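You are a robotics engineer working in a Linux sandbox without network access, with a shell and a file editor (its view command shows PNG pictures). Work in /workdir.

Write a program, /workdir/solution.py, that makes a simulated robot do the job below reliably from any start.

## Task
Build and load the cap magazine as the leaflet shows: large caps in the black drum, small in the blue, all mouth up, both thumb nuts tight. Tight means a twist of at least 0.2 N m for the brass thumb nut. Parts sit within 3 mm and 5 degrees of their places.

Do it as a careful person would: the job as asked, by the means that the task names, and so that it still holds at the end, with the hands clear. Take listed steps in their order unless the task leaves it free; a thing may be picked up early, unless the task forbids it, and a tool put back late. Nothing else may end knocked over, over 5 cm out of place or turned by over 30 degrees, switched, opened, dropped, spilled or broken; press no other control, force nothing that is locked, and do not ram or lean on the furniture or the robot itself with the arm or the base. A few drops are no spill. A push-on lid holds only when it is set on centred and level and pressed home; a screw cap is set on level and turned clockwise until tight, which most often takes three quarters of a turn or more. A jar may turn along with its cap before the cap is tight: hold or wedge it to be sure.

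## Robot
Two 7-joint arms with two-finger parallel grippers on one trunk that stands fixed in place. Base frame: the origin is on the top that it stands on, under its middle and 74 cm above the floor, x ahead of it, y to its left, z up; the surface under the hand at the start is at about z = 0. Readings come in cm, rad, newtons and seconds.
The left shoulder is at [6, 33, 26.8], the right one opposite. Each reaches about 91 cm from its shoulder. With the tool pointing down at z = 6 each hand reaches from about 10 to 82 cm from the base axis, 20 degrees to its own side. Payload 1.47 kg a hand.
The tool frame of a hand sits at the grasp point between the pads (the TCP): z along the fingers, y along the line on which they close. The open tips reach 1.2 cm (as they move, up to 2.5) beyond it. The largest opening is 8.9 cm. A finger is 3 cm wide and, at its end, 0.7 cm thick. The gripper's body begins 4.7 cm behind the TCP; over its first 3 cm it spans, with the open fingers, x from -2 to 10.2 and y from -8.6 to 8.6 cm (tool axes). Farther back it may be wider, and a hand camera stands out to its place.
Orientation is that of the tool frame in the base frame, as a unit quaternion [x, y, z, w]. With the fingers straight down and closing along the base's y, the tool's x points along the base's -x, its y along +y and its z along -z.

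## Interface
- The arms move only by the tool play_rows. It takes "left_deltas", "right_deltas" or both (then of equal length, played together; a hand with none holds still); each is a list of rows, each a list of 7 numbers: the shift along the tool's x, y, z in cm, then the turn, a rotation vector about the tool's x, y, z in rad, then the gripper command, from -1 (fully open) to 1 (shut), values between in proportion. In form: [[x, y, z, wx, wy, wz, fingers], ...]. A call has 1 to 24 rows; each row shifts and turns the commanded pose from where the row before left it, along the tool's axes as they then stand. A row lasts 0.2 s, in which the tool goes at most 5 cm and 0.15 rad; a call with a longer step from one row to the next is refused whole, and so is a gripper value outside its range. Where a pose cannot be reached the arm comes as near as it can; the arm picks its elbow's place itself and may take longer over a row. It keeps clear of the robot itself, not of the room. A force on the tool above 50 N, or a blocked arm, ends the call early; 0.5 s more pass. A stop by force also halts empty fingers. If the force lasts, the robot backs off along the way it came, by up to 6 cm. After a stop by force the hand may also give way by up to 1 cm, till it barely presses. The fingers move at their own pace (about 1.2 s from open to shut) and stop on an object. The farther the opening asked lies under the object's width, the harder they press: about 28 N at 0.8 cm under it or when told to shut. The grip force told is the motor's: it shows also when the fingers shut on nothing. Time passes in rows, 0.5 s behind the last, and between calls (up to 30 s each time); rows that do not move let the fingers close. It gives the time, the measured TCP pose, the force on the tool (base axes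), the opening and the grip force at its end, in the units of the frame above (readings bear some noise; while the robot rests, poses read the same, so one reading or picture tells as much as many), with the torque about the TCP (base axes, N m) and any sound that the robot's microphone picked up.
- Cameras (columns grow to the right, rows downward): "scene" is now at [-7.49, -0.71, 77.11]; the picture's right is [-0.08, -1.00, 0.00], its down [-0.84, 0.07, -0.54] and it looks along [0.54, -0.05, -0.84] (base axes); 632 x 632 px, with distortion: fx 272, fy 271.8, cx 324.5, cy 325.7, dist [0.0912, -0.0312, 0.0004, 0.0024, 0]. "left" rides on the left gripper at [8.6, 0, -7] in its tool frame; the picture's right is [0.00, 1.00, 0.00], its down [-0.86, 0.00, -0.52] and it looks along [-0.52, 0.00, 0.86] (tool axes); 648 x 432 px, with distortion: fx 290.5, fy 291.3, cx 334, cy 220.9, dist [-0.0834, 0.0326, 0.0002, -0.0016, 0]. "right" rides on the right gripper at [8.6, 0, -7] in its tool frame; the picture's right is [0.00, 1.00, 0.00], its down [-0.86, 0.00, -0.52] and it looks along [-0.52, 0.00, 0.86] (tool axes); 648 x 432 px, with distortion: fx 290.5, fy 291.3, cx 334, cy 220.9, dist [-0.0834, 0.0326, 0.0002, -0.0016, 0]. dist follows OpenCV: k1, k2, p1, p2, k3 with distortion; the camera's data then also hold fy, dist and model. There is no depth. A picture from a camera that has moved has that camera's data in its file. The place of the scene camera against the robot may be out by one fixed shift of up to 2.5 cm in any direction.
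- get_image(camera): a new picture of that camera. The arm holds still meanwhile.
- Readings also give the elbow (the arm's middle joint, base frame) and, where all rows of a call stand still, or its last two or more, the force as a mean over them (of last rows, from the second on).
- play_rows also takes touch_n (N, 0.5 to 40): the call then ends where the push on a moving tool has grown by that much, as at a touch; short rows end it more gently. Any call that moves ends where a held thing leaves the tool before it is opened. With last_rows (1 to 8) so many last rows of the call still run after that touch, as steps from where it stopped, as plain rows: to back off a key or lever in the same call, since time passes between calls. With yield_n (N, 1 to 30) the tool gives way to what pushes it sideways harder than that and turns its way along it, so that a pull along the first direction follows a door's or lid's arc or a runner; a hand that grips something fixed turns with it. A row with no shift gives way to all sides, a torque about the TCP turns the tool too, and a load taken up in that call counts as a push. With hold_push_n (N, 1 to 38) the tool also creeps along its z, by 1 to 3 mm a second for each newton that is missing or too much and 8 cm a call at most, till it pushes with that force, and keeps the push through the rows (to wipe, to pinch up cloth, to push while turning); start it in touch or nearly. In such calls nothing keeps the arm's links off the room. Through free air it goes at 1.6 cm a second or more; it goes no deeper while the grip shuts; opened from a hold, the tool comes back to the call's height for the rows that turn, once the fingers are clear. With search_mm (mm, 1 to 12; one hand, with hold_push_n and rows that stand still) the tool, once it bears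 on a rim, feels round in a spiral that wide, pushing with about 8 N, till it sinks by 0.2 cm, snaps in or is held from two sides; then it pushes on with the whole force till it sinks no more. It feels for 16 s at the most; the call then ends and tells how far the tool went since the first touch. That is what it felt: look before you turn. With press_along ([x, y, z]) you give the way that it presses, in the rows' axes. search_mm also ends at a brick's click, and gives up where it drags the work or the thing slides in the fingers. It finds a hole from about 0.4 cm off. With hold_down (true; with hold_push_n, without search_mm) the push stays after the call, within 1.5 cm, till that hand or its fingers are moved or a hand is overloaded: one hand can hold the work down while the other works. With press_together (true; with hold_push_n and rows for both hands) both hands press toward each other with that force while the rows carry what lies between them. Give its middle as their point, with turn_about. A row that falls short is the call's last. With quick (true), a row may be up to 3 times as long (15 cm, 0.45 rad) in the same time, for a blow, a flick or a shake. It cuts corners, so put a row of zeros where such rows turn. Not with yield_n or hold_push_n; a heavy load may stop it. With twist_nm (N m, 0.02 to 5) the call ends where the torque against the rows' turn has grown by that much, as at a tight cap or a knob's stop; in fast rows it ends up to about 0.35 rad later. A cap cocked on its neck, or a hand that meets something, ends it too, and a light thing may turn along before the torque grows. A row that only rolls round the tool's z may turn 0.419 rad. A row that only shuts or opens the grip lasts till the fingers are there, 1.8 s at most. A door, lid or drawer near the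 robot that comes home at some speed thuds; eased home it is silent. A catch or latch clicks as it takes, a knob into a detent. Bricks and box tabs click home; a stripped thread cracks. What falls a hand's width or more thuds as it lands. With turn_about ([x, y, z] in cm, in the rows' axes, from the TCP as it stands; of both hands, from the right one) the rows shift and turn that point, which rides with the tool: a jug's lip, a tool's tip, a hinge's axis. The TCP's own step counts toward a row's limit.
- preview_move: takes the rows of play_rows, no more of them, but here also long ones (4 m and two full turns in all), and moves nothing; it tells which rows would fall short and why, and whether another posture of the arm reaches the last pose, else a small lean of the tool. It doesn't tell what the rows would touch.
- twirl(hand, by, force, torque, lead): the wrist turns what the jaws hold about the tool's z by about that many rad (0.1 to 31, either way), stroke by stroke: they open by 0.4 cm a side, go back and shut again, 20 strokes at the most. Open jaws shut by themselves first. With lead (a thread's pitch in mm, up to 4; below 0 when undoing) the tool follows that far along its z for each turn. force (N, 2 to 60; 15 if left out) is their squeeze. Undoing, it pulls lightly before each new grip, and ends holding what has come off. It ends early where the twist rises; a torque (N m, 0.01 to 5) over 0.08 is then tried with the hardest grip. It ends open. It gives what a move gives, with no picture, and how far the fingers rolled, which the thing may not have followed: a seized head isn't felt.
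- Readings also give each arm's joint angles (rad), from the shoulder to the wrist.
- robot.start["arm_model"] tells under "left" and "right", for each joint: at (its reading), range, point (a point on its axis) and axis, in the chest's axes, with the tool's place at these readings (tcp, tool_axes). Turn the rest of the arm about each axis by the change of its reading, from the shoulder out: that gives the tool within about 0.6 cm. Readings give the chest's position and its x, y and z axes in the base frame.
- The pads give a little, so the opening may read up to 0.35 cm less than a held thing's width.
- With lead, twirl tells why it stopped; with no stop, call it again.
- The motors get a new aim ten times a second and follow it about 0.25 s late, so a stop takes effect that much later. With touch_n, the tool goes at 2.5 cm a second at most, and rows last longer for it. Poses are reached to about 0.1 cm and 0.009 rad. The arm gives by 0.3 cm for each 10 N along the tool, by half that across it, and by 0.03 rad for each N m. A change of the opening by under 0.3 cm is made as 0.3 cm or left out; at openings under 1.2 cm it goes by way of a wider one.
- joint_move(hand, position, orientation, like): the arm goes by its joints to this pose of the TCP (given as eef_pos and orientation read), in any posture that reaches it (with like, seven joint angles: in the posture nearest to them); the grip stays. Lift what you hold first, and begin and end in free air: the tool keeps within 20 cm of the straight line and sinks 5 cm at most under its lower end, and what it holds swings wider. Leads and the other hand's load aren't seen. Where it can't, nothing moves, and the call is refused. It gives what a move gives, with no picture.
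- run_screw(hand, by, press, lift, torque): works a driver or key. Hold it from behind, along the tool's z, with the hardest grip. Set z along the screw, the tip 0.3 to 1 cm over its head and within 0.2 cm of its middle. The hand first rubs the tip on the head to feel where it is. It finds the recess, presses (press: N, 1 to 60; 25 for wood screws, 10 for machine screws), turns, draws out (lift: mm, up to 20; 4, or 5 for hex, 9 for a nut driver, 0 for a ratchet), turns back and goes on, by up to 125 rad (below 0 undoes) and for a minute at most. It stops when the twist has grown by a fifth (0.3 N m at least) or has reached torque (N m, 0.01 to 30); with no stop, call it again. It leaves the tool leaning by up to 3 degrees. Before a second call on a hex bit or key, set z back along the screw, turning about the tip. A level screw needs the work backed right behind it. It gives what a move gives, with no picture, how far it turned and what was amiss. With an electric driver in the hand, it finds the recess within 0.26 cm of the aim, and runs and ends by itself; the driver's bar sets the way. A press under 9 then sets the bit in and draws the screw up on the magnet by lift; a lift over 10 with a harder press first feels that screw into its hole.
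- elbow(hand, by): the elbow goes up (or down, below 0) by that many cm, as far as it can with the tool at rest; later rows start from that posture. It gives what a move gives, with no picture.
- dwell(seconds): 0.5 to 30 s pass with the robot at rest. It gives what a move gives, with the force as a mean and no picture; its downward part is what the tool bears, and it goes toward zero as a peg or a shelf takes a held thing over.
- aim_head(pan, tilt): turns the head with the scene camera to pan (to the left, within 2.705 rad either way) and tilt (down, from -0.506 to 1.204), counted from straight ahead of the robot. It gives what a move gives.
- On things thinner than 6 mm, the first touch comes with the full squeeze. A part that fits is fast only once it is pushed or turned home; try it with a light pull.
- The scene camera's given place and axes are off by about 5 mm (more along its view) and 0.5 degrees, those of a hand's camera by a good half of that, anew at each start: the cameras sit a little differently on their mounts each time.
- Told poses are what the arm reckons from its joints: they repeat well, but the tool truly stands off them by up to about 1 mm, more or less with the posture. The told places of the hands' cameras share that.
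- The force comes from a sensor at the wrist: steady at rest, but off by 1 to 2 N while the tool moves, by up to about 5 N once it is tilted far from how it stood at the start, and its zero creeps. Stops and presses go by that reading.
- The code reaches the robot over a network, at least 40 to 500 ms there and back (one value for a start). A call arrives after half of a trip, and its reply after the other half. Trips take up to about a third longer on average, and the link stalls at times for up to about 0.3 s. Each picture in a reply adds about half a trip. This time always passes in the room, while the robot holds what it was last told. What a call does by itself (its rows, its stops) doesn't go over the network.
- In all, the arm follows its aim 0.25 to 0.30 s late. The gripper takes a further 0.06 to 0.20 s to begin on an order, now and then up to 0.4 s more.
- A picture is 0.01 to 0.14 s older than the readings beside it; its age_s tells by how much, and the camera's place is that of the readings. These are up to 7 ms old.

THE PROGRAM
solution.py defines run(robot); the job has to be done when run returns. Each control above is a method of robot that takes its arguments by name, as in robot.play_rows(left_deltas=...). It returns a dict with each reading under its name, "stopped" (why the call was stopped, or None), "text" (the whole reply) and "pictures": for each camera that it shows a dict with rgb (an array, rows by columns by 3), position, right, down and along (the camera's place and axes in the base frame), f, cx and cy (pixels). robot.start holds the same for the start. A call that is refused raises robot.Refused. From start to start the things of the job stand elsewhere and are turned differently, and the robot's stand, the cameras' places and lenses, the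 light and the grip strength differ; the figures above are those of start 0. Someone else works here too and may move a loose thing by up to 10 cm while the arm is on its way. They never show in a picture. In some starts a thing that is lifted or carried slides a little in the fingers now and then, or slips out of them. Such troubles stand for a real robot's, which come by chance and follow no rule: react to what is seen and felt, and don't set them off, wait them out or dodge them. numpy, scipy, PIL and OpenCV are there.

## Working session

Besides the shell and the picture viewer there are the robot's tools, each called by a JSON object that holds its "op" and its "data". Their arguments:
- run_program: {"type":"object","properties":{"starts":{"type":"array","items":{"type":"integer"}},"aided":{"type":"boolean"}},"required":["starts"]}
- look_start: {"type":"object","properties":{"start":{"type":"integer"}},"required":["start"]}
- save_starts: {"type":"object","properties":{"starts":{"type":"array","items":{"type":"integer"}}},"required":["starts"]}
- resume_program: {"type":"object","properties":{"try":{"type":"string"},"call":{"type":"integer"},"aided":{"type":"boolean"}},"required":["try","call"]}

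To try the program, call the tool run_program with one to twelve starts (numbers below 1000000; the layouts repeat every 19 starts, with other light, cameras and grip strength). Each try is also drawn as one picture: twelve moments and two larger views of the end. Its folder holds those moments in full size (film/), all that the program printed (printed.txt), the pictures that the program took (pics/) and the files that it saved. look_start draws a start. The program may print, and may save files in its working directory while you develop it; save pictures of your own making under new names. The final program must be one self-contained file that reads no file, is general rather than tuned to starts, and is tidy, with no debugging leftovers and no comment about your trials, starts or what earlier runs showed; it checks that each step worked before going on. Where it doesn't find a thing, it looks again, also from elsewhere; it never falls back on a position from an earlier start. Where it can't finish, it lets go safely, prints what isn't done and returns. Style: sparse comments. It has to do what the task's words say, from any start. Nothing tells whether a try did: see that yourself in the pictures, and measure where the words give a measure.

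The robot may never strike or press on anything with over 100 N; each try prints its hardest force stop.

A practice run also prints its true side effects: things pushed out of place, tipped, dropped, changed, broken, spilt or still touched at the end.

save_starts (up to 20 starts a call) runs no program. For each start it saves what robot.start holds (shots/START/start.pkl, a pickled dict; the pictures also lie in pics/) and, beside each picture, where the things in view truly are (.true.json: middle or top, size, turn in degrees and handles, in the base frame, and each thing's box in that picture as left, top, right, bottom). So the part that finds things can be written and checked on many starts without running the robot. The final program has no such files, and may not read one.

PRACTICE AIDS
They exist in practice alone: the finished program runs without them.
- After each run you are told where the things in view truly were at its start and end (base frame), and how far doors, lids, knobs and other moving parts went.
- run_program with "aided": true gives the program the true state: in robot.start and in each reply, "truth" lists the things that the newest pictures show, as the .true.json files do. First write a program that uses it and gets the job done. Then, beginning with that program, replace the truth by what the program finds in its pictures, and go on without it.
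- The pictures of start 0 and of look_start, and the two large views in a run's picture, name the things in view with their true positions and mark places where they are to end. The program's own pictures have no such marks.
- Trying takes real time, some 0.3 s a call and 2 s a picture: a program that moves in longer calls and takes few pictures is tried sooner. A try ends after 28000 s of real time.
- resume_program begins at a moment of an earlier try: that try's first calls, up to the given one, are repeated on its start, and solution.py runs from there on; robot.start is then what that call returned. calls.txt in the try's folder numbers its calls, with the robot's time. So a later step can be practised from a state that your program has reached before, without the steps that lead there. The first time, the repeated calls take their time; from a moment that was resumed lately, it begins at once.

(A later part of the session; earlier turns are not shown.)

```bash
cd /workdir; cat src/f_table.py src/g_moves.py src/h_survey.py
```

```text
# What is known about the table.

WALL = 47.0


def prisms_of(kind, pose):
    x, y, z = place_of(pose)
    if pose[2, 2] > 0.999:
        return [(x, y, yaw_of(pose), *solid[:3], -1, z + solid[3]) for solid in kind.solids]
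    body = carried(pose, np.vstack([kind.body, kind.shell]))
    (x, y), sides, angle = cv2.minAreaRect(body[:, :2].astype(np.float32))
    corner = min(sides) / 4
    return [(x, y, np.radians(angle), *(np.divide(sides, 2) - corner), corner, -1, body[:, 2].max())]


class Table:
    def __init__(self, bench, leaflet):
        self.bench = bench
        self.leaflet = np.linalg.inv(bench) @ leaflet
        self.loose, self.seats = [], []
        self.spots = carried(bench, box(np.arange(-40, 45, 3.0), np.arange(-62, 63, 3.0), (0,)))
        self.bare = np.zeros(len(self.spots), bool)
        self.unseen = np.ones(len(self.spots), bool)

    @property
    def posts(self):
        return self.bench @ frame(box((0,), (-POST_OFFSET, POST_OFFSET), (0,)))

    def lay_out(self, blue_end):
        """Works out the places of all parts, in the leaflet's order."""
        posts = self.posts[::int(blue_end)]
        self.seats = [Seat(kind, raised(post, BASE_TOP)) for kind, post in zip(DRUMS, posts)]
        for kind, floor, post in zip(CAPS, POCKET_FLOORS, posts):
            pockets = sorted(raised(post @ POCKETS, floor), key=lambda pocket: apart(pocket, self.bench).round(1))
            self.seats += [Seat(kind, pocket, mouth=BASE_TOP + DISC_TOP) for pocket in pockets]
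        self.seats += [Seat(COVER, raised(self.bench, POST_TOP)), *[Seat(NUT, raised(p, NUT_FOOT)) for p in posts]]

    @property
    def mounted(self):
        return [seat for seat in self.seats if seat.filled]

    @property
    def covered(self):
        return any(seat.kind is COVER for seat in self.mounted)

    def like(self, kind):
        return [thing for thing in self.loose if thing.kind is kind]

    def missing(self, kinds, counts=lambda thing: True):
        things = [*filter(counts, self.loose), *self.mounted]
        return [kind for kind in kinds if sum(t.kind is kind for t in things) < kind.count]

    def furniture(self):
        def prism(pose, *size):
            return (*place_of(pose)[:2], yaw_of(pose), *size)

        found = [*prisms_of(BASE, self.bench), prism(self.bench @ frame((WALL + 50, 0, 0)), 50, 200, 0, -1, 200)]
        for post in self.posts:
            found += [prism(post, 0, 0, 0.8, -1, POST_TOP), prism(post, 0, 0, 0.45, -1, STUD_TOP)]
        for share in np.arange(8) / 8:
            front = share * LEAFLET_LEAN
            step = self.bench @ self.leaflet @ frame(((front + LEAFLET_DEPTH) / 2, 0, 0))
            found.append(prism(step, (LEAFLET_DEPTH - front) / 2, 21.5, 0.7, -1, (share + 0.15) * LEAFLET_TOP))
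        return np.array(found)

    def obstacles(self, without=None):
        things = [t for t in self.loose + self.mounted if t is not without]
        return np.vstack([self.furniture(), KEEP_OUT, *[prisms_of(t.kind, t.pose) for t in things]])

    def ledges(self):
        """The flat tops on which a dropped part may come to lie, highest first."""
        flat = [Thing(BASE, self.bench), *[t for t in self.loose + self.mounted if t.kind.period and t.upright]]
        return sorted((prisms_of(t.kind, t.pose)[0] for t in flat), key=lambda prism: -prism[-1])

    def floor_under(self, view, pixel):
        for ledge in self.ledges():
            if beside(view.ground(pixel, ledge[-1] + 0.7), ledge) < 0.1:
                return ledge[-1]
        return None

    def absorb(self, view):
        """Brings the list of loose things up to date from a view."""
        view.hide([carried(self.bench @ self.leaflet, LEAFLET * (1, 1.03, 1.05))])
        metal = view.open * cv2.dilate(np.float32(view.orange > 0.3), np.ones((15, 15)))
        view.hide([slab(hx + r - 0.3, hy + r - 0.3, r - 0.3, *np.linspace(low, high, 4)) + (x, y, 0)
                   for x, y, _, hx, hy, r, low, high in np.vstack([MAST[:4], COLUMNS])])
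        view.open = np.maximum(view.open, metal)
        exposed = (NUT,) if self.covered else CAPS
        view.hide([carried(seat.pose, seat.kind.body) for seat in self.mounted if seat.kind in exposed])
        whole, base = view.open.copy(), carried(self.bench, BASE.body)
        view.hide([base, *[carried(seat.pose, seat.kind.edges[0]) for seat in self.mounted]])
        view.grade()
        found = find_things(view, LOOSE, lambda pixel: 0.0)
        ledges = self.ledges()
        self.merge(view, [t for t in found if t.kind.period or beside(t.middle, ledges) > 0])
        self.note_seen(view)
        view.open = whole
        self.find_strays(view, view.shadow(base, 2))
        view.open = whole

    def find_strays(self, view, base):
        """Looks for the parts that are not on the table on top of the magazine and of other things."""
        kinds = self.missing({seat.kind: None for seat in self.seats}, lambda thing: thing.on_table)
        if not kinds:
            return
        view.open = view.open.copy()
        for seat in self.seats:
            if seat.kind in kinds and seat.kind in CAPS and not seat.filled and sits(view, seat):
                seat.filled = True
                view.hide([carried(seat.pose, seat.kind.body)])
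                self.loose = [thing for thing in self.loose if not self.same_place(thing, seat)]
            if seat.kind in kinds and seat.kind is NUT and not seat.filled:
                perched = Thing(NUT, raised(seat.pose, NUT_RUN))
                if gleams(view, NUT, perched.pose) and sits(view, perched):
                    view.hide([carried(perched.pose, NUT.body)])
                    self.merge(view, [perched])
            if seat.filled and seat.kind in DRUMS:
                base &= ~view.shadow(carried(seat.pose, seat.kind.body * (0.97, 0.97, 1)))
            if seat.filled and seat.kind.period:
                view.tints[seat.kind.tint][view.shadow(carried(seat.pose, seat.kind.body), 3)] = 0
        view.discount(base)
        if self.covered:
            view.tints["metal"] = view.tints["brass"]
        else:
            view.hide([carried(post, POST) for post in self.posts])
        view.hide([carried(t.pose, t.kind.body) for t in self.loose if t.on_table and not t.kind.period])
        self.merge(view, find_things(view, kinds, lambda pixel: self.floor_under(view, pixel)))

    def merge(self, view, found):
        for old in list(self.loose):
            rivals = [new for new in found if self.same_place(old, new)]
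            if rivals:
                new = max(rivals, key=lambda thing: thing.quality)
                moved = np.linalg.norm(old.middle - new.middle) > 0.8 and new.quality > 0.45
                if new.quality > 0.85 * old.quality or moved:
                    new.disturbed = old.disturbed or moved
                    self.loose.remove(old)
                else:
                    found = [thing for thing in found if thing is not new]
            elif self.is_gone(view, old):
                self.forget(old)
        self.loose += found

    def note_seen(self, view):
        pixels = view.project(self.spots)
        sharp = np.linalg.norm(self.spots - place_of(view.eye), axis=1) < 50
        sharp &= (self.spots - place_of(view.eye)) @ view.eye[:3, 2] > 1
        clear = view.well_open()
        self.unseen &= ~(sharp & (view.sample(clear, pixels) > 0.9))
        self.bare |= sharp & (view.sample(clear * view.tints["table"], pixels) > 0.6)

    @staticmethod
    def same_place(a, b):
        gap = np.linalg.norm((a.middle - b.middle)[:2])
        if a.kind is b.kind:
            return gap < 1.2 * a.kind.solids[0][2] + a.kind.solids[0][3] / 4 + 2 * a.kind.solids[0][0]
        return gap < (1.1 if a.kind.period or b.kind.period else 0.9 * (a.kind.radius + b.kind.radius))

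    @staticmethod
    def is_gone(view, thing):
        ray = thing.middle - place_of(view.eye)
        if np.linalg.norm(ray) > 50 or ray @ view.eye[:3, 2] < 3:
            return False
        area = view.shadow(carried(thing.pose, thing.kind.body)) & (view.well_open() > 0)
        if area.sum() < 1.5 * (thing.kind.radius * view.scale(thing.middle)) ** 2:
            return False
        return view.tints[thing.kind.tint][area].mean() < 0.3

    def doubt(self, place, reach):
        """Has the table around a place looked at again."""
        self.unseen |= np.linalg.norm((self.spots - place)[:, :2], axis=1) < reach

    def forget(self, thing):
        if thing in self.loose:
            self.loose.remove(thing)
        self.doubt(thing.middle, 14)


# Getting about.

SPINS = np.arange(24) * np.pi / 12
LIFT = 4.2


class Mover:
    """Moves one arm at a time over the table while the other one is parked."""

    def __init__(self, robot):
        self.robot = robot
        self.readings = dict(robot.start)
        self.arms = [Arm(robot, side, self.readings) for side in SHOULDERS]
        self.active = None
        self.table = None
        self.berths, self.troubles = {}, []

    @contextmanager
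    def attempt(self):
        """Ends a block at a trouble, which is noted."""
        try:
            yield
        except Trouble as trouble:
            self.troubles.append(str(trouble))

    def other(self, arm):
        return self.arms[1 - self.arms.index(arm)]

    @staticmethod
    def folded(arm, outward):
        bearing = outward * np.sign(SHOULDERS[arm.side][1])
        return frame(SHOULDERS[arm.side] * (1, 1, 0)) @ yawed(bearing) @ frame((31, 0, 39)) @ hand_down(np.pi)

    def parking(self, arm):
        """A pose in which an arm is out of the other's way, and the room that it takes there."""
        if arm not in self.berths:
            walls = np.vstack([self.table.furniture(), MAST])
            poses = [self.folded(arm, outward) for outward in (1.1, 0.5, 0.0)]
            pose = next((p for p in poses if self.gaps(arm, posture(arm.side, p)[0], OPEN, walls) > 4), poses[-1])
            self.berths[arm] = pose, arm.prisms(pose)
        return self.berths[arm]

    def park(self):
        self.go(self.active, self.parking(self.active)[0])

    def use(self, arm):
        if self.active not in (arm, None):
            self.park()
        self.active = arm

    def obstacles(self, arm, without=None):
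        return np.vstack([self.table.obstacles(without), self.parking(self.other(arm))[1]])

    @staticmethod
    def gaps(arm, joints, width, obstacles, load=(), skim=False):
        """The room around the arm at these joint angles; with skim, what it stays just above doesn't count."""
        balls = arm.balls(joints, width, load)
        lowest = balls[..., 2] - balls[..., 3]
        if skim:
            obstacles = obstacles[obstacles[:, 7] > lowest.min() - 0.08]
        return np.minimum(clearance(balls, obstacles), (lowest + (balls[..., 3] == 0)).min(-1))

    def strain(self, arm, poses, width, obstacles, rise=0.0):
        """What it costs to come down to each pose; infinite where that can't be done."""
        cost = np.zeros(len(poses))
        for lifted in {0.0, rise}:
            joints, slack = posture(arm.side, backed(poses, lifted))
            cost += np.where(slack > 0, 0.6 * (1 - np.clip(slack, 0, 1)) ** 2, np.inf)
            cost += 6 * ramp(abs(joints[:, 0]), 1.2, 1.7)
            able = np.isfinite(cost)
            if able.any():
                gap = self.gaps(arm, joints[able], width, obstacles, skim=True)
                cost[able] += np.where(gap > 0.05, 4 * (1 - np.clip(gap / 0.9, 0, 1)) ** 2, np.inf)
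        return cost

    def travel(self, arm, poses):
        """Roughly the seconds that it takes to get to each pose."""
        start = arm.pose if self.active in (arm, None) else self.parking(arm)[0]
        roll = abs(posture(arm.side, poses)[0][..., 6] - posture(arm.side, start)[0][6])
        change = 4.0 * (self.active not in (arm, None))
        return np.linalg.norm(place_of(poses) - place_of(start), axis=-1) / 25 + roll + change

    def ways(self, arm, start, goal, by_rows):
        """Lists of legs (end, spin) to try, the better ones first; a leg without a spin is a swing by the joints."""
        def level(pose, height):
            return raised(pose, max(0.0, height - pose[2, 3]))

        top = max(start[2, 3], goal[2, 3])
        heights = [0, *(top + np.array([0, 1.5, 3, 6, 10])), *[h for h in (24, 32, 39) if h > top + 12]]
        short = wrap(yaw_of(goal) - yaw_of(start))
        manners = [(short, short - 2 * np.pi * np.sign(short)), (None,)]
        for spins in manners if by_rows else manners[::-1]:
            for height, spin in itertools.product(heights, spins):
                yield [(level(start, height), 0.0), (level(goal, height), spin), (goal, 0.0)]
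        for bearing, height, first, last in itertools.product((0.0, -0.5), (39, 22), (0, 14, 30), (0, 14, 30)):
            hub = raised(self.folded(arm, bearing), height - 39)
            yield [(level(start, first), 0.0), (hub, None), (level(goal, last), None), (goal, 0.0)]

    def way(self, arm, goal, load, refused):
        """The legs (start, end, spin) of a way that is as clear as a margin asks, or else as its ends are."""
        obstacles, width = self.obstacles(arm), max(arm.width, arm.opening)
        ends = self.gaps(arm, np.array([arm.joints, posture(arm.side, goal)[0]]), width, obstacles, load).min()
        by_rows = dot(arm.pose[:3, 2], goal[:3, 2]) > 0.6 and (len(load) > 0 or self.travel(arm, goal) < 0.7)
        for share, way in itertools.product((1.0, 0.45), self.ways(arm, arm.pose, goal, by_rows)):
            legs, start, joints = [], arm.pose, arm.joints
            for end, spin in way:
                if np.allclose(start, end, atol=0.01):
                    continue
                if spin is None and (len(refused) > 2 or any(np.allclose(end, to, atol=2) for to in refused)):
                    break
                path = arm.arc(joints, end) if spin is None else arm.track(joints, line(start, end, 1.2, spin))
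                margin = min(share * (1.8 if spin is None else 1.1), ends - 0.15)
                if path is None or arm.drift(path[-1], end) > max(0.7, arm.drift(joints, start) + 0.15):
                    break
                if self.gaps(arm, path, width, obstacles, load).min() < margin:
                    break
                legs.append((start, end, spin))
                start, joints = end, path[-1]
            else:
                return legs
        raise Trouble("there is no free way")

    def go(self, arm, goal, load=(), refused=()):
        """Moves the tool, and the points of a load given in its frame, to a pose."""
        self.use(arm)
        for swings, legs in itertools.groupby(self.way(arm, goal, load, refused), lambda leg: leg[2] is None):
            if swings:
                for _, end, _ in legs:
                    try:
                        unhindered(arm.swing(end))
                    except Refusal:
                        return self.go(arm, goal, load, (*refused, end))
            else:
                poses = np.concatenate([line(a, b, 3.5 if len(load) else 4.5, spin) for a, b, spin in legs])
                unhindered(arm.follow(np.concatenate([poses, poses[-1:]])))
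        if np.linalg.norm(place_of(arm.pose) - place_of(goal)) > 1.0:
            raise Trouble("the arm fell short")

    def lookout(self, arms, target, distance, roll, slant):
        """An arm and its pose for looking down at a target from a distance."""
        options = []
        for arm, tilt in itertools.product(arms, (-0.35, 0.0, -0.6, 0.3)):
            poses = frame(target) @ hand_down(SPINS, tilt) @ frame(-CAMERA - distance * np.array([-0.45, 0, 0.89]))
            cost = self.strain(arm, poses, OPEN, self.obstacles(arm)) + 2.5 * abs(tilt - slant)
            joints = posture(arm.side, poses)[0]
            cost += 5 * (self.gaps(arm, joints, OPEN, self.obstacles(arm)) < 2.5)
            if roll is None:
                cost += 0.3 * self.travel(arm, poses)
            else:
                cost += 3 * abs(joints[:, 6] - roll)
            options.append((cost.min(), arm, poses[cost.argmin()]))
        cost, arm, pose = min(options, key=lambda option: option[0])
        if not np.isfinite(cost):
            raise Trouble("there is no place to look from")
        return arm, pose

# Getting to know the table.

class Surveyor(Mover):

    def fold_arms(self):
        for arm in self.arms:
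            goal = self.folded(arm, 0.0)
            try:
                arm.swing(goal)
            except Refusal:
                arm.slide(frame(place_of(goal)) @ hand_down(yaw_of(arm.pose)), 4.5)
                arm.swing(goal)

    def find_bench(self):
        for aim in (None, (0.0, 1.0), (0.5, 0.9), (-0.5, 0.9), (0.0, 0.7)):
            if aim:
                self.robot.aim_head(pan=aim[0], tilt=aim[1])
            view = View(self.robot.get_image(camera="scene")["pictures"]["scene"])
            view.grade()
            base = find_base(view)
            found = None if base is None else find_leaflet(view, base)
            if found:
                return Table(*found)
        raise Trouble("the base and the leaflet are not to be seen")

    def calibrate_cameras(self):
        """Looks at the base's screws with each hand from several sides; gives the views."""
        table, views, sights = self.table, [], []
        arms = sorted(self.arms, key=lambda a: -np.linalg.norm(SHOULDERS[a.side] - place_of(table.bench)))
        self.active = arms[1]
        for arm in arms:
            good = 0
            for roll, distance in ((2.2, 27), (0.0, 22), (-2.2, 30), (-1.1, 24), (1.1, 24), (0.0, 32)):
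                view = self.view_of([arm], place_of(table.bench), distance, roll)
                if view is None:
                    continue
                ways = np.vstack([slides(2.5, 0.05), (0, 0, 0.6, 0, 0, 0)])
                bench, score, _ = view.fit(table.bench, [BASE.body], ways, view.orange)
                screws = find_screws(view, bench) if score > 0.35 else []
                sights += [(arm.side, view, index, view.project(place)) for index, place in screws]
                views.append((arm, view))
                good += len(screws) > 2
                if screws:
                    table.bench = raised(bench, -bench[2, 3])
                if good == 3:
                    break
            if good < 2:
                raise Trouble(f"the {arm.side} camera does not see the base's screws")
        table.bench, fixes, error = calibrate(sights, table.bench)
        if error > 0.8:
            raise Trouble("the cameras do not agree on the base")
        for arm, view in views:
            arm.offset, arm.mount = fixes[arm.side]
            view.correct(arm.offset, arm.mount)
        return [view for _, view in views]

    def read_labels(self, views):
        """The sign of the base's y at the end that the blue label marks."""
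        blue = np.zeros(len(LABELS))
        for view, (index, label) in itertools.product(views, enumerate(LABELS)):
            pixels = view.project(carried(self.table.bench, label + box((-0.3, 0, 0.3), np.linspace(-1, 1, 7), (0,))))
            colour = view.sample(view.colour, pixels)
            blue[index] += ((colour[:, 2] - colour[:, 0] > 0.5) * view.sample(view.open, pixels)).sum()
        if blue.max() < 5:
            raise Trouble("the labels on the base are not to be seen")
        return np.sign(LABELS[blue.argmax(), 1])

    def view_of(self, arms, target, distance, roll=None, slant=-0.3):
        """A picture of a place from a distance, or None if no hand gets there."""
        with self.attempt():
            arm, pose = self.lookout(arms, target, distance, roll, slant)
            self.use(arm)
            arm.open(OPEN)
            self.go(arm, pose)
            return arm.look()
        return None

    def search(self, kinds, around, looks):
        """Looks over the parts of the table not seen yet, nearest first, until no thing of these kinds is missing."""
        table = self.table
        table.unseen &= beside(table.spots, table.furniture()) > 1.5
        table.unseen &= clearance(np.insert(table.spots, 3, 0, axis=1)[:, None], np.vstack([MAST, COLUMNS])) > 1.5
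        for _ in range(looks):
            if not table.missing(kinds) or not table.unseen.any():
                break
            spots = table.spots[table.unseen]
            crowd = (np.linalg.norm(spots[:, None] - spots, axis=-1) < 12).sum(1)
            first = spots[(np.linalg.norm((spots - around)[:, :2], axis=1) - 3 * np.sqrt(crowd)).argmin()]
            table.unseen &= np.linalg.norm(table.spots - first, axis=1) > 4
            view = self.view_of(self.arms, first, 33)
            if view:
                table.absorb(view)

    def locate(self, seat, near):
        """Looks from several sides for a drum or the cover, which may have fallen onto something or into its seat."""
        table, kind = self.table, seat.kind
        for _ in range(2):
            views = list(filter(None, (self.view_of([self.active], near, 25, roll) for roll in (-1.8, 0.0, 1.8))))
            if len(views) < 2:
                return
            for view in views:
                table.absorb(view)
            thing = find_leaning(views, kind, near)
            if thing.quality > 0.5 and apart(thing.pose, frame(near)) < 7:
                break
            near = place_of(thing.pose) * (1, 1, 0)
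        if thing.quality > 0.5:
            seat.filled = abs(thing.pose - seat.pose)[:3, 2:].max() < 0.25 and any(sits(view, seat) for view in views)
            table.loose = [other for other in table.loose if other.kind is not kind] + [thing] * (not seat.filled)

    def seek(self, seat):
        """Looks for the parts for a seat whose place is not known; tells whether one is needed and at hand."""
        table, kind, near = self.table, seat.kind, place_of(self.active.pose) * (1, 1, 0)
        if kind.period and table.missing([kind], lambda thing: thing.on_table):
            self.locate(seat, near)
        base = place_of(table.bench)
        for target, distance, roll in ((near, 24, None), (base, 24, -1.6), (near, 30, 0.0), (base, 24, 1.6)):
            view = table.missing([kind]) and self.view_of([self.active], target, distance, roll)
            if view:
                table.absorb(view)
        self.search([kind], near, 4)
        if table.missing([kind]) and not table.like(kind):
            table.doubt(near, 200)
            self.search([kind], near, 24)
        return not seat.filled and bool(table.like(kind))

    def survey(self):
        self.fold_arms()
        self.table = table = self.find_bench()
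        views = self.calibrate_cameras()
        for view in views:
            table.absorb(view)
        self.search(LOOSE, carried(table.bench, [(-8, 0, 0)])[0], 14)
        table.lay_out(self.read_labels(views))
        for thing in table.loose:
            thing.disturbed = False
```

```bash
cd /workdir; cat src/i_handle.py src/j_job.py
```

```text
# Taking and setting down.

TILTS = (0.0, -0.2, 0.2, -0.4, 0.4, -0.55, 0.55, -0.7, 0.7, -0.85)
SPARE = 0.9
# On a lying part's footing: the grip from which a quarter turn stands it up.
STAND_UP = frame((0.55, 0, 0.1)) @ hand_down(0.0, -1.08) @ frame((PAD, 0, -tip_length(0)))


def grasps(floor, width, tilt, offset=0.0, bite=0.25):
    """Tool poses over the origin, one for each spin, with the tips lowest at floor.

    The origin lies offset from the pads' middle, or else where tilted tips are higher by bite.
    """
    offset = offset or np.sign(tilt) * max(0.0, PAD - bite / max(np.tan(abs(tilt)), 0.01))
    height = floor + (PAD - abs(offset)) * np.sin(abs(tilt))
    return frame(height * UP) @ hand_down(SPINS, tilt) @ frame((-offset, 0, -tip_length(width)))


def footing(kind, poses, level=0.0):
    """Level frames under the middle of a part, with x the way that it leans."""
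    middles = carried(poses, [(0, 0, kind.height / 2)])[..., 0, :]
    return frame(middles * (1, 1, 0) + level * UP) @ yawed(np.arctan2(poses[..., 1, 2], poses[..., 0, 2]))


def rescues(thing):
    """Ways to take a thing that can't go straight to its seat: cost, tool poses, width."""
    kind, rise = thing.kind, thing.pose[2, 2]
    if kind.period:
        for tilt in TILTS[:5]:
            poses = thing.pose @ grasps(kind.floor, kind.width, tilt)
            yield 5 + 4 * abs(tilt), poses[abs(poses[:, 2, 1]) < 0.15], kind.width
        return
    foot, middle = footing(kind, thing.pose, thing.bottom), thing.middle[2] - thing.bottom
    floors, turns = (max(0.15, middle - 0.8), middle - 0.3, middle + 0.25), [(slice(None), 0.0)]
    if abs(rise) < 0.5:
        yield 1, (foot @ STAND_UP)[None], kind.width
        floors, turns = floors[:2], [(sorted({k, 12 - k, 12 + k, -k % 24}), SPINS[k]) for k in (0, 6, 2, 4)]
    stances = [(0.0, shift) for shift in (0.0, -0.8, 0.8, -1.15, 1.15)] + [(tilt, 0.0) for tilt in TILTS[1:]]
    stances += [(tilt, np.copysign(1.15, tilt)) for tilt in TILTS[1:5]]
    for floor, (spins, turn), (tilt, shift) in itertools.product(floors, turns, stances):
        width = kind.width * np.cos(turn) + kind.height * np.sin(turn)
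        width += (rise > 0.5) * kind.height / 2 * np.sqrt(max(0.0, 1 - rise ** 2))
        cost = 8 + 6 * floor + 2 * abs(tilt) + abs(shift) + np.sin(turn) + 3 * np.sin(2 * turn)
        poses = foot @ grasps(floor, width, tilt, shift, 0.9 if rise > 0.5 else 0.25)[spins]
        yield cost + 6 * (rise < -0.5 and -0.8 < tilt < 0.5), poses, width


def squeezed(kind, pose, width):
    """A part's pose in the tool frame once the pads have centred it and, by its sides, turned it into their plane."""
    middle, axis = Thing(kind, pose).middle, pose[:3, 2]
    normal = cross(axis, unit(axis * (1, 0, 1)))
    turn = unit(normal) * np.arcsin(min(1.0, abs(axis[1]))) * (abs(width - kind.width) < 0.2)
    return frame(middle * (1, 0, 1), turn) @ frame(-middle) @ pose


@dataclass(eq=False)
class Plan:
    cost: float
    arm: Arm
    grasp: np.ndarray
    width: float
    end: np.ndarray = None      # the thing's pose in its seat; without one it goes to a free spot


class Handler(Surveyor):

    def __init__(self, robot):
        super().__init__(robot)
        self.load = None        # what the hand holds, with its pose in the tool frame
        self.retreat = None     # the height from which the hand came down
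        self.tried = []

    def effort(self, arm, thing, picks, width):
        """What it costs to take a thing by each of these tool poses."""
        cost = self.strain(arm, picks, width + SPARE, self.obstacles(arm, thing), LIFT)
        for tried in self.tried:
            alike = abs((picks - tried) * (2, 2, 2, 1)) < 0.8
            cost += 2 * alike.all((1, 2)) + 2 * alike[..., 2:].all((1, 2))
        return cost + 0.2 * self.travel(arm, backed(picks, LIFT))

    def plan_move(self, thing, goal, tilts, hover):
        """The easiest way to take a thing that stands on the table and put it at a goal, or None."""
        kind, best = thing.kind, None
        steps = np.arange(len(SPINS))
        fitting = (steps[:, None] - steps) % max(1, round(kind.period / SPINS[1])) == 0
        for tilt, arm in itertools.product(tilts, self.arms):
            if best and best.cost < 4 * abs(tilt):
                break
            holds = grasps(kind.floor, kind.width, tilt)
            picks, puts = thing.pose @ holds, goal @ holds
            take = self.effort(arm, thing, picks, kind.width) + 1.5 * (kind is COVER) * np.sin(SPINS) ** 2
            if np.isfinite(take).any():
                put = self.strain(arm, puts, kind.width + SPARE, self.obstacles(arm, thing), hover)
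                roll = posture(arm.side, picks)[0][:, 6, None] - posture(arm.side, puts)[0][:, 6]
                cost = np.where(fitting, take[:, None] + put + 0.35 * abs(roll) + 4 * abs(tilt), np.inf)
                i, j = np.unravel_index(cost.argmin(), cost.shape)
                if cost[i, j] < (best.cost if best else np.inf):
                    best = Plan(cost[i, j], arm, picks[i], kind.width, goal @ yawed(SPINS[j] - SPINS[i]))
        return best

    def plan_rescue(self, thing):
        best = None
        for (bias, picks, width), arm in itertools.product(rescues(thing), self.arms):
            if best is None or bias < best.cost:
                cost = bias + self.effort(arm, thing, picks, width)
                if cost.min() < (best.cost if best else np.inf):
                    best = Plan(cost.min(), arm, picks[cost.argmin()], width)
        return best

    def examine(self, arm, thing):
        """Looks at a thing from close by and gives it anew, measured finely."""
        view = arm.look()
        if thing.on_table or not thing.kind.period:
            thing.quality = 0.0
            self.table.absorb(view)
        found = min(self.table.like(thing.kind), key=lambda t: apart(t.pose, thing.pose), default=None)
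        if found is not None and apart(found.pose, thing.pose) < 3:
            guesses = (found, thing) if self.table.same_place(found, thing) else (found,)
            pose, score = max((refine(view, guess) for guess in guesses), key=lambda fit: fit[1])
            if score > found.kind.clear:
                found.pose, found.quality = pose, score
            if score > found.kind.clear or found.quality > 0 and not (found.upright and found.on_table):
                return found
            self.table.forget(found)
        self.table.forget(thing)
        raise Trouble(f"the {thing.kind.name} is not where it was")

    def approach(self, thing, plan, planner):
        """Brings a hand over a thing, ready to take it."""
        for _ in range(4):
            arm = plan.arm
            self.use(arm)
            arm.open(plan.width + SPARE)
            self.go(arm, backed(plan.grasp, LIFT))
            thing = self.examine(arm, thing)
            plan = planner(thing)
            if plan is None:
                break
            near = self.travel(arm, backed(plan.grasp, LIFT)) < (0.5 if plan.end is not None else 0.2)
            if plan.arm is arm and near and dot(arm.pose[:3, 2], plan.grasp[:3, 2]) > 0.95:
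                return thing, plan
        raise Trouble(f"there is no way to take the {thing.kind.name}")

    def pinch(self, arm, thing, grasp, width):
        """Comes down around a thing and closes the fingers; gives the height by which the hand stayed short."""
        kind = thing.kind
        arm.open(width + SPARE)
        tips = carried(grasp, box((-PAD, PAD), (0,), (tip_length(width),)))[:, 2].min()
        self.go(arm, backed(grasp, carried(thing.pose, kind.body)[:, 2].max() + 0.8 - tips))
        if not arm.reaches(grasp):
            raise Trouble(f"the {kind.name} is too near the robot")
        self.retreat, thing.disturbed = grasp[2, 3] + LIFT + 0.8 * (not thing.on_table), True
        short = arm.lower(grasp, 0.5, touch_n=5)
        if short > 0.5:
            raise Trouble(f"the fingers met something at the {kind.name}")
        arm.grip((kind.width if thing.upright else min(kind.width, kind.height)) - SPARE)
        return short

    def steady(self, arm, cap, floor, bearing):
        """Pinches a cap along a bearing and lets go again, which rights it if it leans that way."""
        width, spins = cap.kind.width + 0.3, abs(np.cos(SPINS)) < 0.55
        spot = frame(place_of(cap.pose)) @ yawed(bearing)
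        picks = np.concatenate([spot @ grasps(floor, width, tilt)[spins] for tilt in TILTS[:7]])
        cost = self.effort(arm, cap, picks, width + 0.5) + 4 * abs(picks[:, 2, 0])
        cost += 9 * abs(picks[:, :3, 1] @ spot[:3, 1])
        if np.isfinite(cost).any():
            self.tried.append(picks[cost.argmin()])
            self.pinch(arm, cap, self.tried[-1], width)
            self.release(arm)

    def take(self, thing, plan, planner):
        try:
            thing, plan = self.approach(thing, plan, planner)
        finally:
            self.tried.append(plan.grasp)
        arm, kind = plan.arm, thing.kind
        if plan.end is not None and kind in CAPS and thing.disturbed:
            self.steady(arm, thing, kind.floor, yaw_of(plan.grasp))
        short = self.pinch(arm, thing, plan.grasp, plan.width)
        if not arm.holds or plan.end is not None and (short > 0.3 or abs(arm.width + 0.04 - kind.width) > 0.2):
            arm.grip(plan.width + SPARE)
            raise Trouble(f"the fingers did not close well on a {kind.name}")
        self.table.loose.remove(thing)
        self.load = Thing(kind, squeezed(kind, np.linalg.inv(arm.pose) @ thing.pose, arm.width))
        return plan

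    def back_off(self, arm):
        retreat, self.retreat = self.retreat, None
        unhindered(arm.slide(backed(arm.pose, retreat - arm.pose[2, 3]), 1.5))

    def check_load(self, arm):
        if not arm.holds:
            raise Trouble(f"the {self.load.kind.name} has left the fingers")

    def lift(self, arm):
        self.back_off(arm)
        self.check_load(arm)

    def carry(self, arm, goal):
        load = self.load
        self.go(arm, goal @ np.linalg.inv(load.pose), carried(load.pose, load.kind.shell))
        self.check_load(arm)
        self.retreat = arm.pose[2, 3]

    def release(self, arm):
        if arm.holds:
            arm.grip(arm.width + SPARE)
        self.load, self.retreat = None, arm.pose[2, 3] + LIFT + 0.5
        self.back_off(arm)

    def free_place(self, arm, tilt):
        """A pose on the table for the load with the tool at a tilt, or None; lying, it must be fit to be stood up."""
        kind, table = self.load.kind, self.table
        held = Thing(kind, hand_down(0.0, tilt) @ self.load.pose)
        rest = frame(-held.middle * (1, 1, 0) - held.bottom * UP) @ held.pose
        handy = (apart(frame(table.spots), table.bench) < 36) & (beside(table.spots, KEEP_OUT) > 8)
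        spots = table.spots[table.bare & handy]
        spots = spots[beside(spots, table.obstacles()) > kind.solids[0][2] + 2]
        ends = (frame(spots)[:, None] @ yawed(SPINS) @ rest).reshape(-1, 4, 4)
        tools, onward = ends @ np.linalg.inv(self.load.pose), footing(kind, ends) @ STAND_UP
        lying = abs(rest[2, 2]) < 0.65
        cost = 0.3 * self.travel(arm, tools) + 0.05 * apart(ends, table.bench)
        cost[posture(arm.side, tools)[1] < 0] = np.inf
        if lying:
            cost += 9 * (np.max([posture(side, onward)[1] for side in SHOULDERS], axis=0) < 0.4)
        for tried in self.tried:
            cost += 2 * (apart(ends, tried) < 3)
        best = np.argsort(cost)[:500]
        room = beside(carried(ends[best], kind.shell[::3]), table.obstacles()).min(-1, initial=99)
        cost = cost[best] + self.strain(arm, tools[best], arm.width + SPARE, self.obstacles(arm), LIFT)
        cost += np.where(room > 1, 6 / np.maximum(room, 1), np.inf)
        if lying:
            cost += np.min([np.minimum(12, self.strain(hand, onward[best], 4.0, self.obstacles(hand), LIFT)
                                       + 2 * (hand is not arm)) for hand in self.arms], axis=0)
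        return ends[best[cost.argmin()]] if np.isfinite(cost).any() else None

    def set_down(self, arm):
        """Puts the load on a free spot of the table: upright if the grip allows that, or else so that it lies."""
        x, y, z = self.load.pose[:3, 2]
        upright, present = np.arctan2(-x, -z), np.arcsin(-arm.pose[2, 0])
        lying = wrap(upright + np.pi / 2, np.pi)
        toppling = lying - np.copysign((0.3, 0.55), lying - present) if abs(upright - present) > 2.6 else ()
        tilts = (upright, lying, *toppling, present) if abs(y) < 0.2 else (present,)
        places = (self.free_place(arm, tilt) for tilt in tilts if abs(tilt) < 1.2)
        end = next((place for place in places if place is not None), None)
        if end is None:
            raise Trouble(f"there is no room for the {self.load.kind.name}")
        self.carry(arm, raised(end, LIFT))
        goal = end @ np.linalg.inv(self.load.pose)
        if not arm.slide(raised(goal, 1.6), 1.0, touch_n=4):
            arm.lower(raised(goal, -0.3), 0.25, touch_n=3)
        self.table.loose.append(Thing(self.load.kind, end, 0.0))
        self.release(arm)
        self.table.absorb(arm.look())

    def tidy(self):
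        """After a mishap: gets the hand clear, and puts down what it still holds."""
        arm = self.active
        if self.load and not arm.holds:
            self.load = None
            self.table.doubt(place_of(arm.pose), 14)
        if arm.holds and not self.load:
            arm.grip(arm.width + SPARE)
        if self.retreat is not None:
            self.back_off(arm)
        if self.load:
            self.set_down(arm)


# The job.

TWIST, THREAD_MM = 0.3, 1.25
LEAN_LIMITS = np.radians([3, 3, 3, 3.5, 4, 4, 4.5, 5])


class Assembler(Handler):

    @staticmethod
    def hover(seat):
        """The height of a part's foot over the table before it is lowered into its seat."""
        return max(seat.mouth, POST_TOP) + 0.8

    @staticmethod
    def depth(seat, floor):
        """How far down a part's foot is brought, with the finger tips floor over that."""
        return max(seat.pose[2, 3], seat.mouth + 0.1 - floor) if seat.kind in CAPS else seat.pose[2, 3] - 0.1

    @staticmethod
    def perched(pose, seat):
        """Whether a part in this pose is a nut on the tip of its stud."""
        return seat.kind is NUT and apart(pose, seat.pose) < 0.5 and pose[2, 3] > NUT_FOOT

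    def plan(self, thing, seat):
        depth = self.depth(seat, seat.kind.floor - 0.1)
        plan = None
        if thing.kind is seat.kind and thing.upright and (thing.on_table or self.perched(thing.pose, seat)):
            plan = self.plan_move(thing, raised(seat.pose, depth - seat.pose[2, 3]),
                                  TILTS[:1] if seat.kind is NUT else TILTS, self.hover(seat) - depth)
        return plan or self.plan_rescue(thing)

    def choose(self, seat):
        """A part for a seat and its plan: strays on the magazine first, then the near and easy, then what hems in."""
        parts = sorted(self.table.like(seat.kind), key=lambda t: (t.on_table, apart(t.pose, self.active.pose)))
        options = []
        for thing in parts:
            plan = self.plan(thing, seat)
            if plan and plan.cost < (2.5 if thing.on_table else 22):
                return thing, plan
            options += [(thing, plan)] * (plan is not None)
        if options:
            return min(options, key=lambda option: option[1].cost)
        for reach, thing, other in itertools.product((1.5, 3.5), parts, self.table.loose):
            if other.kind not in (HOLDER, seat.kind) and beside(thing.middle, prisms_of(other.kind, other.pose)) < reach:
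                plan = self.plan(other, seat)
                if plan:
                    return other, plan
        raise Trouble(f"there is no way to take a {seat.kind.name}")

    def push_home(self, arm, seat, end):
        """Lowers the load into its seat, feeling for the way in if it meets a rim."""
        load, kind, view = self.load, seat.kind, arm.look()
        load.pose = np.linalg.inv(arm.pose) @ fit_held(view, kind, arm.pose @ load.pose)
        if kind in CAPS:
            view.hide([carried(arm.pose @ load.pose, kind.body)], 1)
            end = frame(0.7 * pocket_shift(view, seat)) @ end
        floor = carried(np.linalg.inv(load.pose), box((-PAD, PAD), (0,), (tip_length(kind.width),)))[:, 2].min()
        level = raised(end, -end[2, 3]) @ np.linalg.inv(load.pose)
        inside = seat.pose[2, 3] + 0.3 if kind.period else seat.mouth - 0.17
        arm.lower(raised(level, seat.mouth + 0.35), 1.0, touch_n=5)
        arm.lower(raised(level, self.depth(seat, floor)), 0.25, touch_n=5)
        for _ in range(1 + (kind in DRUMS)):
            self.check_load(arm)
            if (arm.pose @ load.pose)[2, 3] > inside:
                arm.feel(4, 8)
        self.check_load(arm)
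        if (arm.pose @ load.pose)[2, 3] > inside:
            raise Trouble(f"the {kind.name} does not go into its place")

    def twirl(self, arm, seat, way):
        """Turns a nut on (1) or off (-1) until something stops it; gives the reason."""
        lowest = NUT.floor + tip_length(NUT.width)
        for _ in range(7):
            stopped = arm.call("twirl", hand=arm.side, by=31 * way, force=15, torque=TWIST if way > 0 else 1.0,
                               lead=THREAD_MM * way)
            arm.opening = arm.width if arm.width > NUT.width + 0.3 else NUT.width - SPARE
            if stopped:
                return stopped
            height = max(lowest, arm.pose[2, 3] - NUT_FOOT)
            arm.slide(raised(frame(place_of(seat.pose)), height) @ hand_down(yaw_of(arm.pose)))
        return ""

    def tighten(self, arm, seat):
        if "twist" not in self.twirl(arm, seat, 1) or (arm.pose @ self.load.pose)[2, 3] > NUT_FOOT + 0.45:
            self.twirl(arm, seat, -1)
            raise Trouble("the thumb nut does not run down its stud")

    def confirm(self, seats, view=None):
        """Looks, if need be from several sides, whether the parts are in their seats; empties those that fail."""
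        middle = np.mean([place_of(seat.pose) for seat in seats], axis=0)
        for roll in (None, -1.6, 1.6):
            view = view or self.view_of([self.active], middle, 20, roll)
            seats, view = [seat for seat in seats if not (view and sits(view, seat))], None
            if not seats:
                return True
        for seat in seats:
            seat.filled = False
            if not seat.kind.period:
                self.table.loose.append(Thing(seat.kind, raised(seat.pose, 0.3), 0.0))
        return False

    def straighten(self, drum, limit, roll):
        """Rights the caps that lean in a drum, and turns the drum back if it has turned; tells whether all was well."""
        caps = [s for s in self.table.mounted if s.kind in CAPS and apart(s.pose, drum.pose) < POCKET_RING + 0.1]
        middle = place_of(drum.pose) + 2.2 * UP
        views = list(filter(None, (self.view_of([self.active], middle, 15, roll + turn, 0.3) for turn in (-2, 0, 2))))
        if not views:
            return False
        for view in views:
            view.hide([carried(post, POST[POST[:, 2] > BASE_TOP]) for post in self.table.posts])
        shifts, leans = np.swapaxes([stance(views, cap) for cap in caps], 0, 1)
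        turns = dot(shifts, np.array([cap.pose[:3, 1] for cap in caps])) / POCKET_RING
        pinches = [(cap, lean) for cap, lean in zip(caps, leans) if np.linalg.norm(lean) > limit]
        if abs(turns.mean()) > 0.8 * limit:
            pinches.append((caps[abs(turns).argmax()], caps[abs(turns).argmax()].pose[:3, 1]))
        drum.askew = bool(pinches)
        for cap, way in pinches:
            self.steady(self.active, cap, cap.kind.height - 0.6, np.arctan2(way[1], way[0]))
        return not pinches

    def advance(self, seat):
        """Takes a part for a seat and mounts it, or lays it ready for that."""
        plan = self.take(*self.choose(seat), lambda thing: self.plan(thing, seat))
        arm = plan.arm
        if plan.end is None:
            self.lift(arm)
            self.set_down(arm)
            return
        if not self.perched(arm.pose @ self.load.pose, seat):
            self.lift(arm)
            self.carry(arm, raised(plan.end, self.hover(seat) - plan.end[2, 3]))
        self.push_home(arm, seat, plan.end)
        if seat.kind is NUT:
            self.tighten(arm, seat)
        seat.filled, self.tried = True, []
        self.release(arm)
        view = arm.look()
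        if seat.kind in CAPS and not sits(view, seat, 0.2):
            self.steady(arm, seat, seat.kind.height - 0.6, yaw_of(seat.pose) + np.pi / 2)
            view = arm.look()
        self.confirm([seat], view)

    def fill(self, seat):
        """Mounts a part; a cover that has fallen is only laid ready, since it may have struck the caps."""
        for _ in range(18):
            with self.attempt():
                self.tidy()
                if seat.filled or not self.seek(seat):
                    break
                if seat.kind is COVER and any(cover.disturbed and cover.on_table for cover in self.table.like(COVER)):
                    break
                self.advance(seat)
        return seat.filled

    def build(self, seats):
        """Fills seats in their order and makes sure of them."""
        for limit, roll in zip(LEAN_LIMITS, itertools.cycle((0.0, 0.6, -0.6))):
            if not all(self.fill(seat) for seat in seats):
                break
            with self.attempt():
                present = self.confirm([seat for seat in seats if not seat.kind.period])
                if present and all([self.straighten(seat, limit, roll) for seat in seats if seat.kind in DRUMS]):
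                    break
        return all(seat.filled for seat in seats)

    def work(self):
        self.survey()
        seats = self.table.seats
        under_cover = [seat.kind for seat in seats].index(COVER)
        for _ in range(6):
            if not self.build(seats[:under_cover]):
                break
            for cover in self.table.like(COVER):
                cover.disturbed = False
            if self.build(seats[under_cover:]) or self.table.covered:
                break

    def withdraw(self):
        if self.active is not None:
            for step in (self.tidy, self.tidy, self.park):
                with self.attempt():
                    step()

    def report(self):
        seats = self.table.seats if self.table else []
        faults = [f"a {seat.kind.name} is not mounted" for seat in seats if not seat.filled]
        faults += [f"the {seat.kind.name} or a cap in it may be askew" for seat in seats if seat.askew]
        if seats and not faults:
            print("The magazine is built and loaded, and both thumb nuts are tight.")
        else:
            print(f"Not done: {'; '.join(faults) or 'nothing is mounted'}. Last trouble: {self.troubles[-1:]}")


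def run(robot):
    job = Assembler(robot)
    try:
        with job.attempt():
            job.work()
    finally:
        job.withdraw()
        job.report()
```

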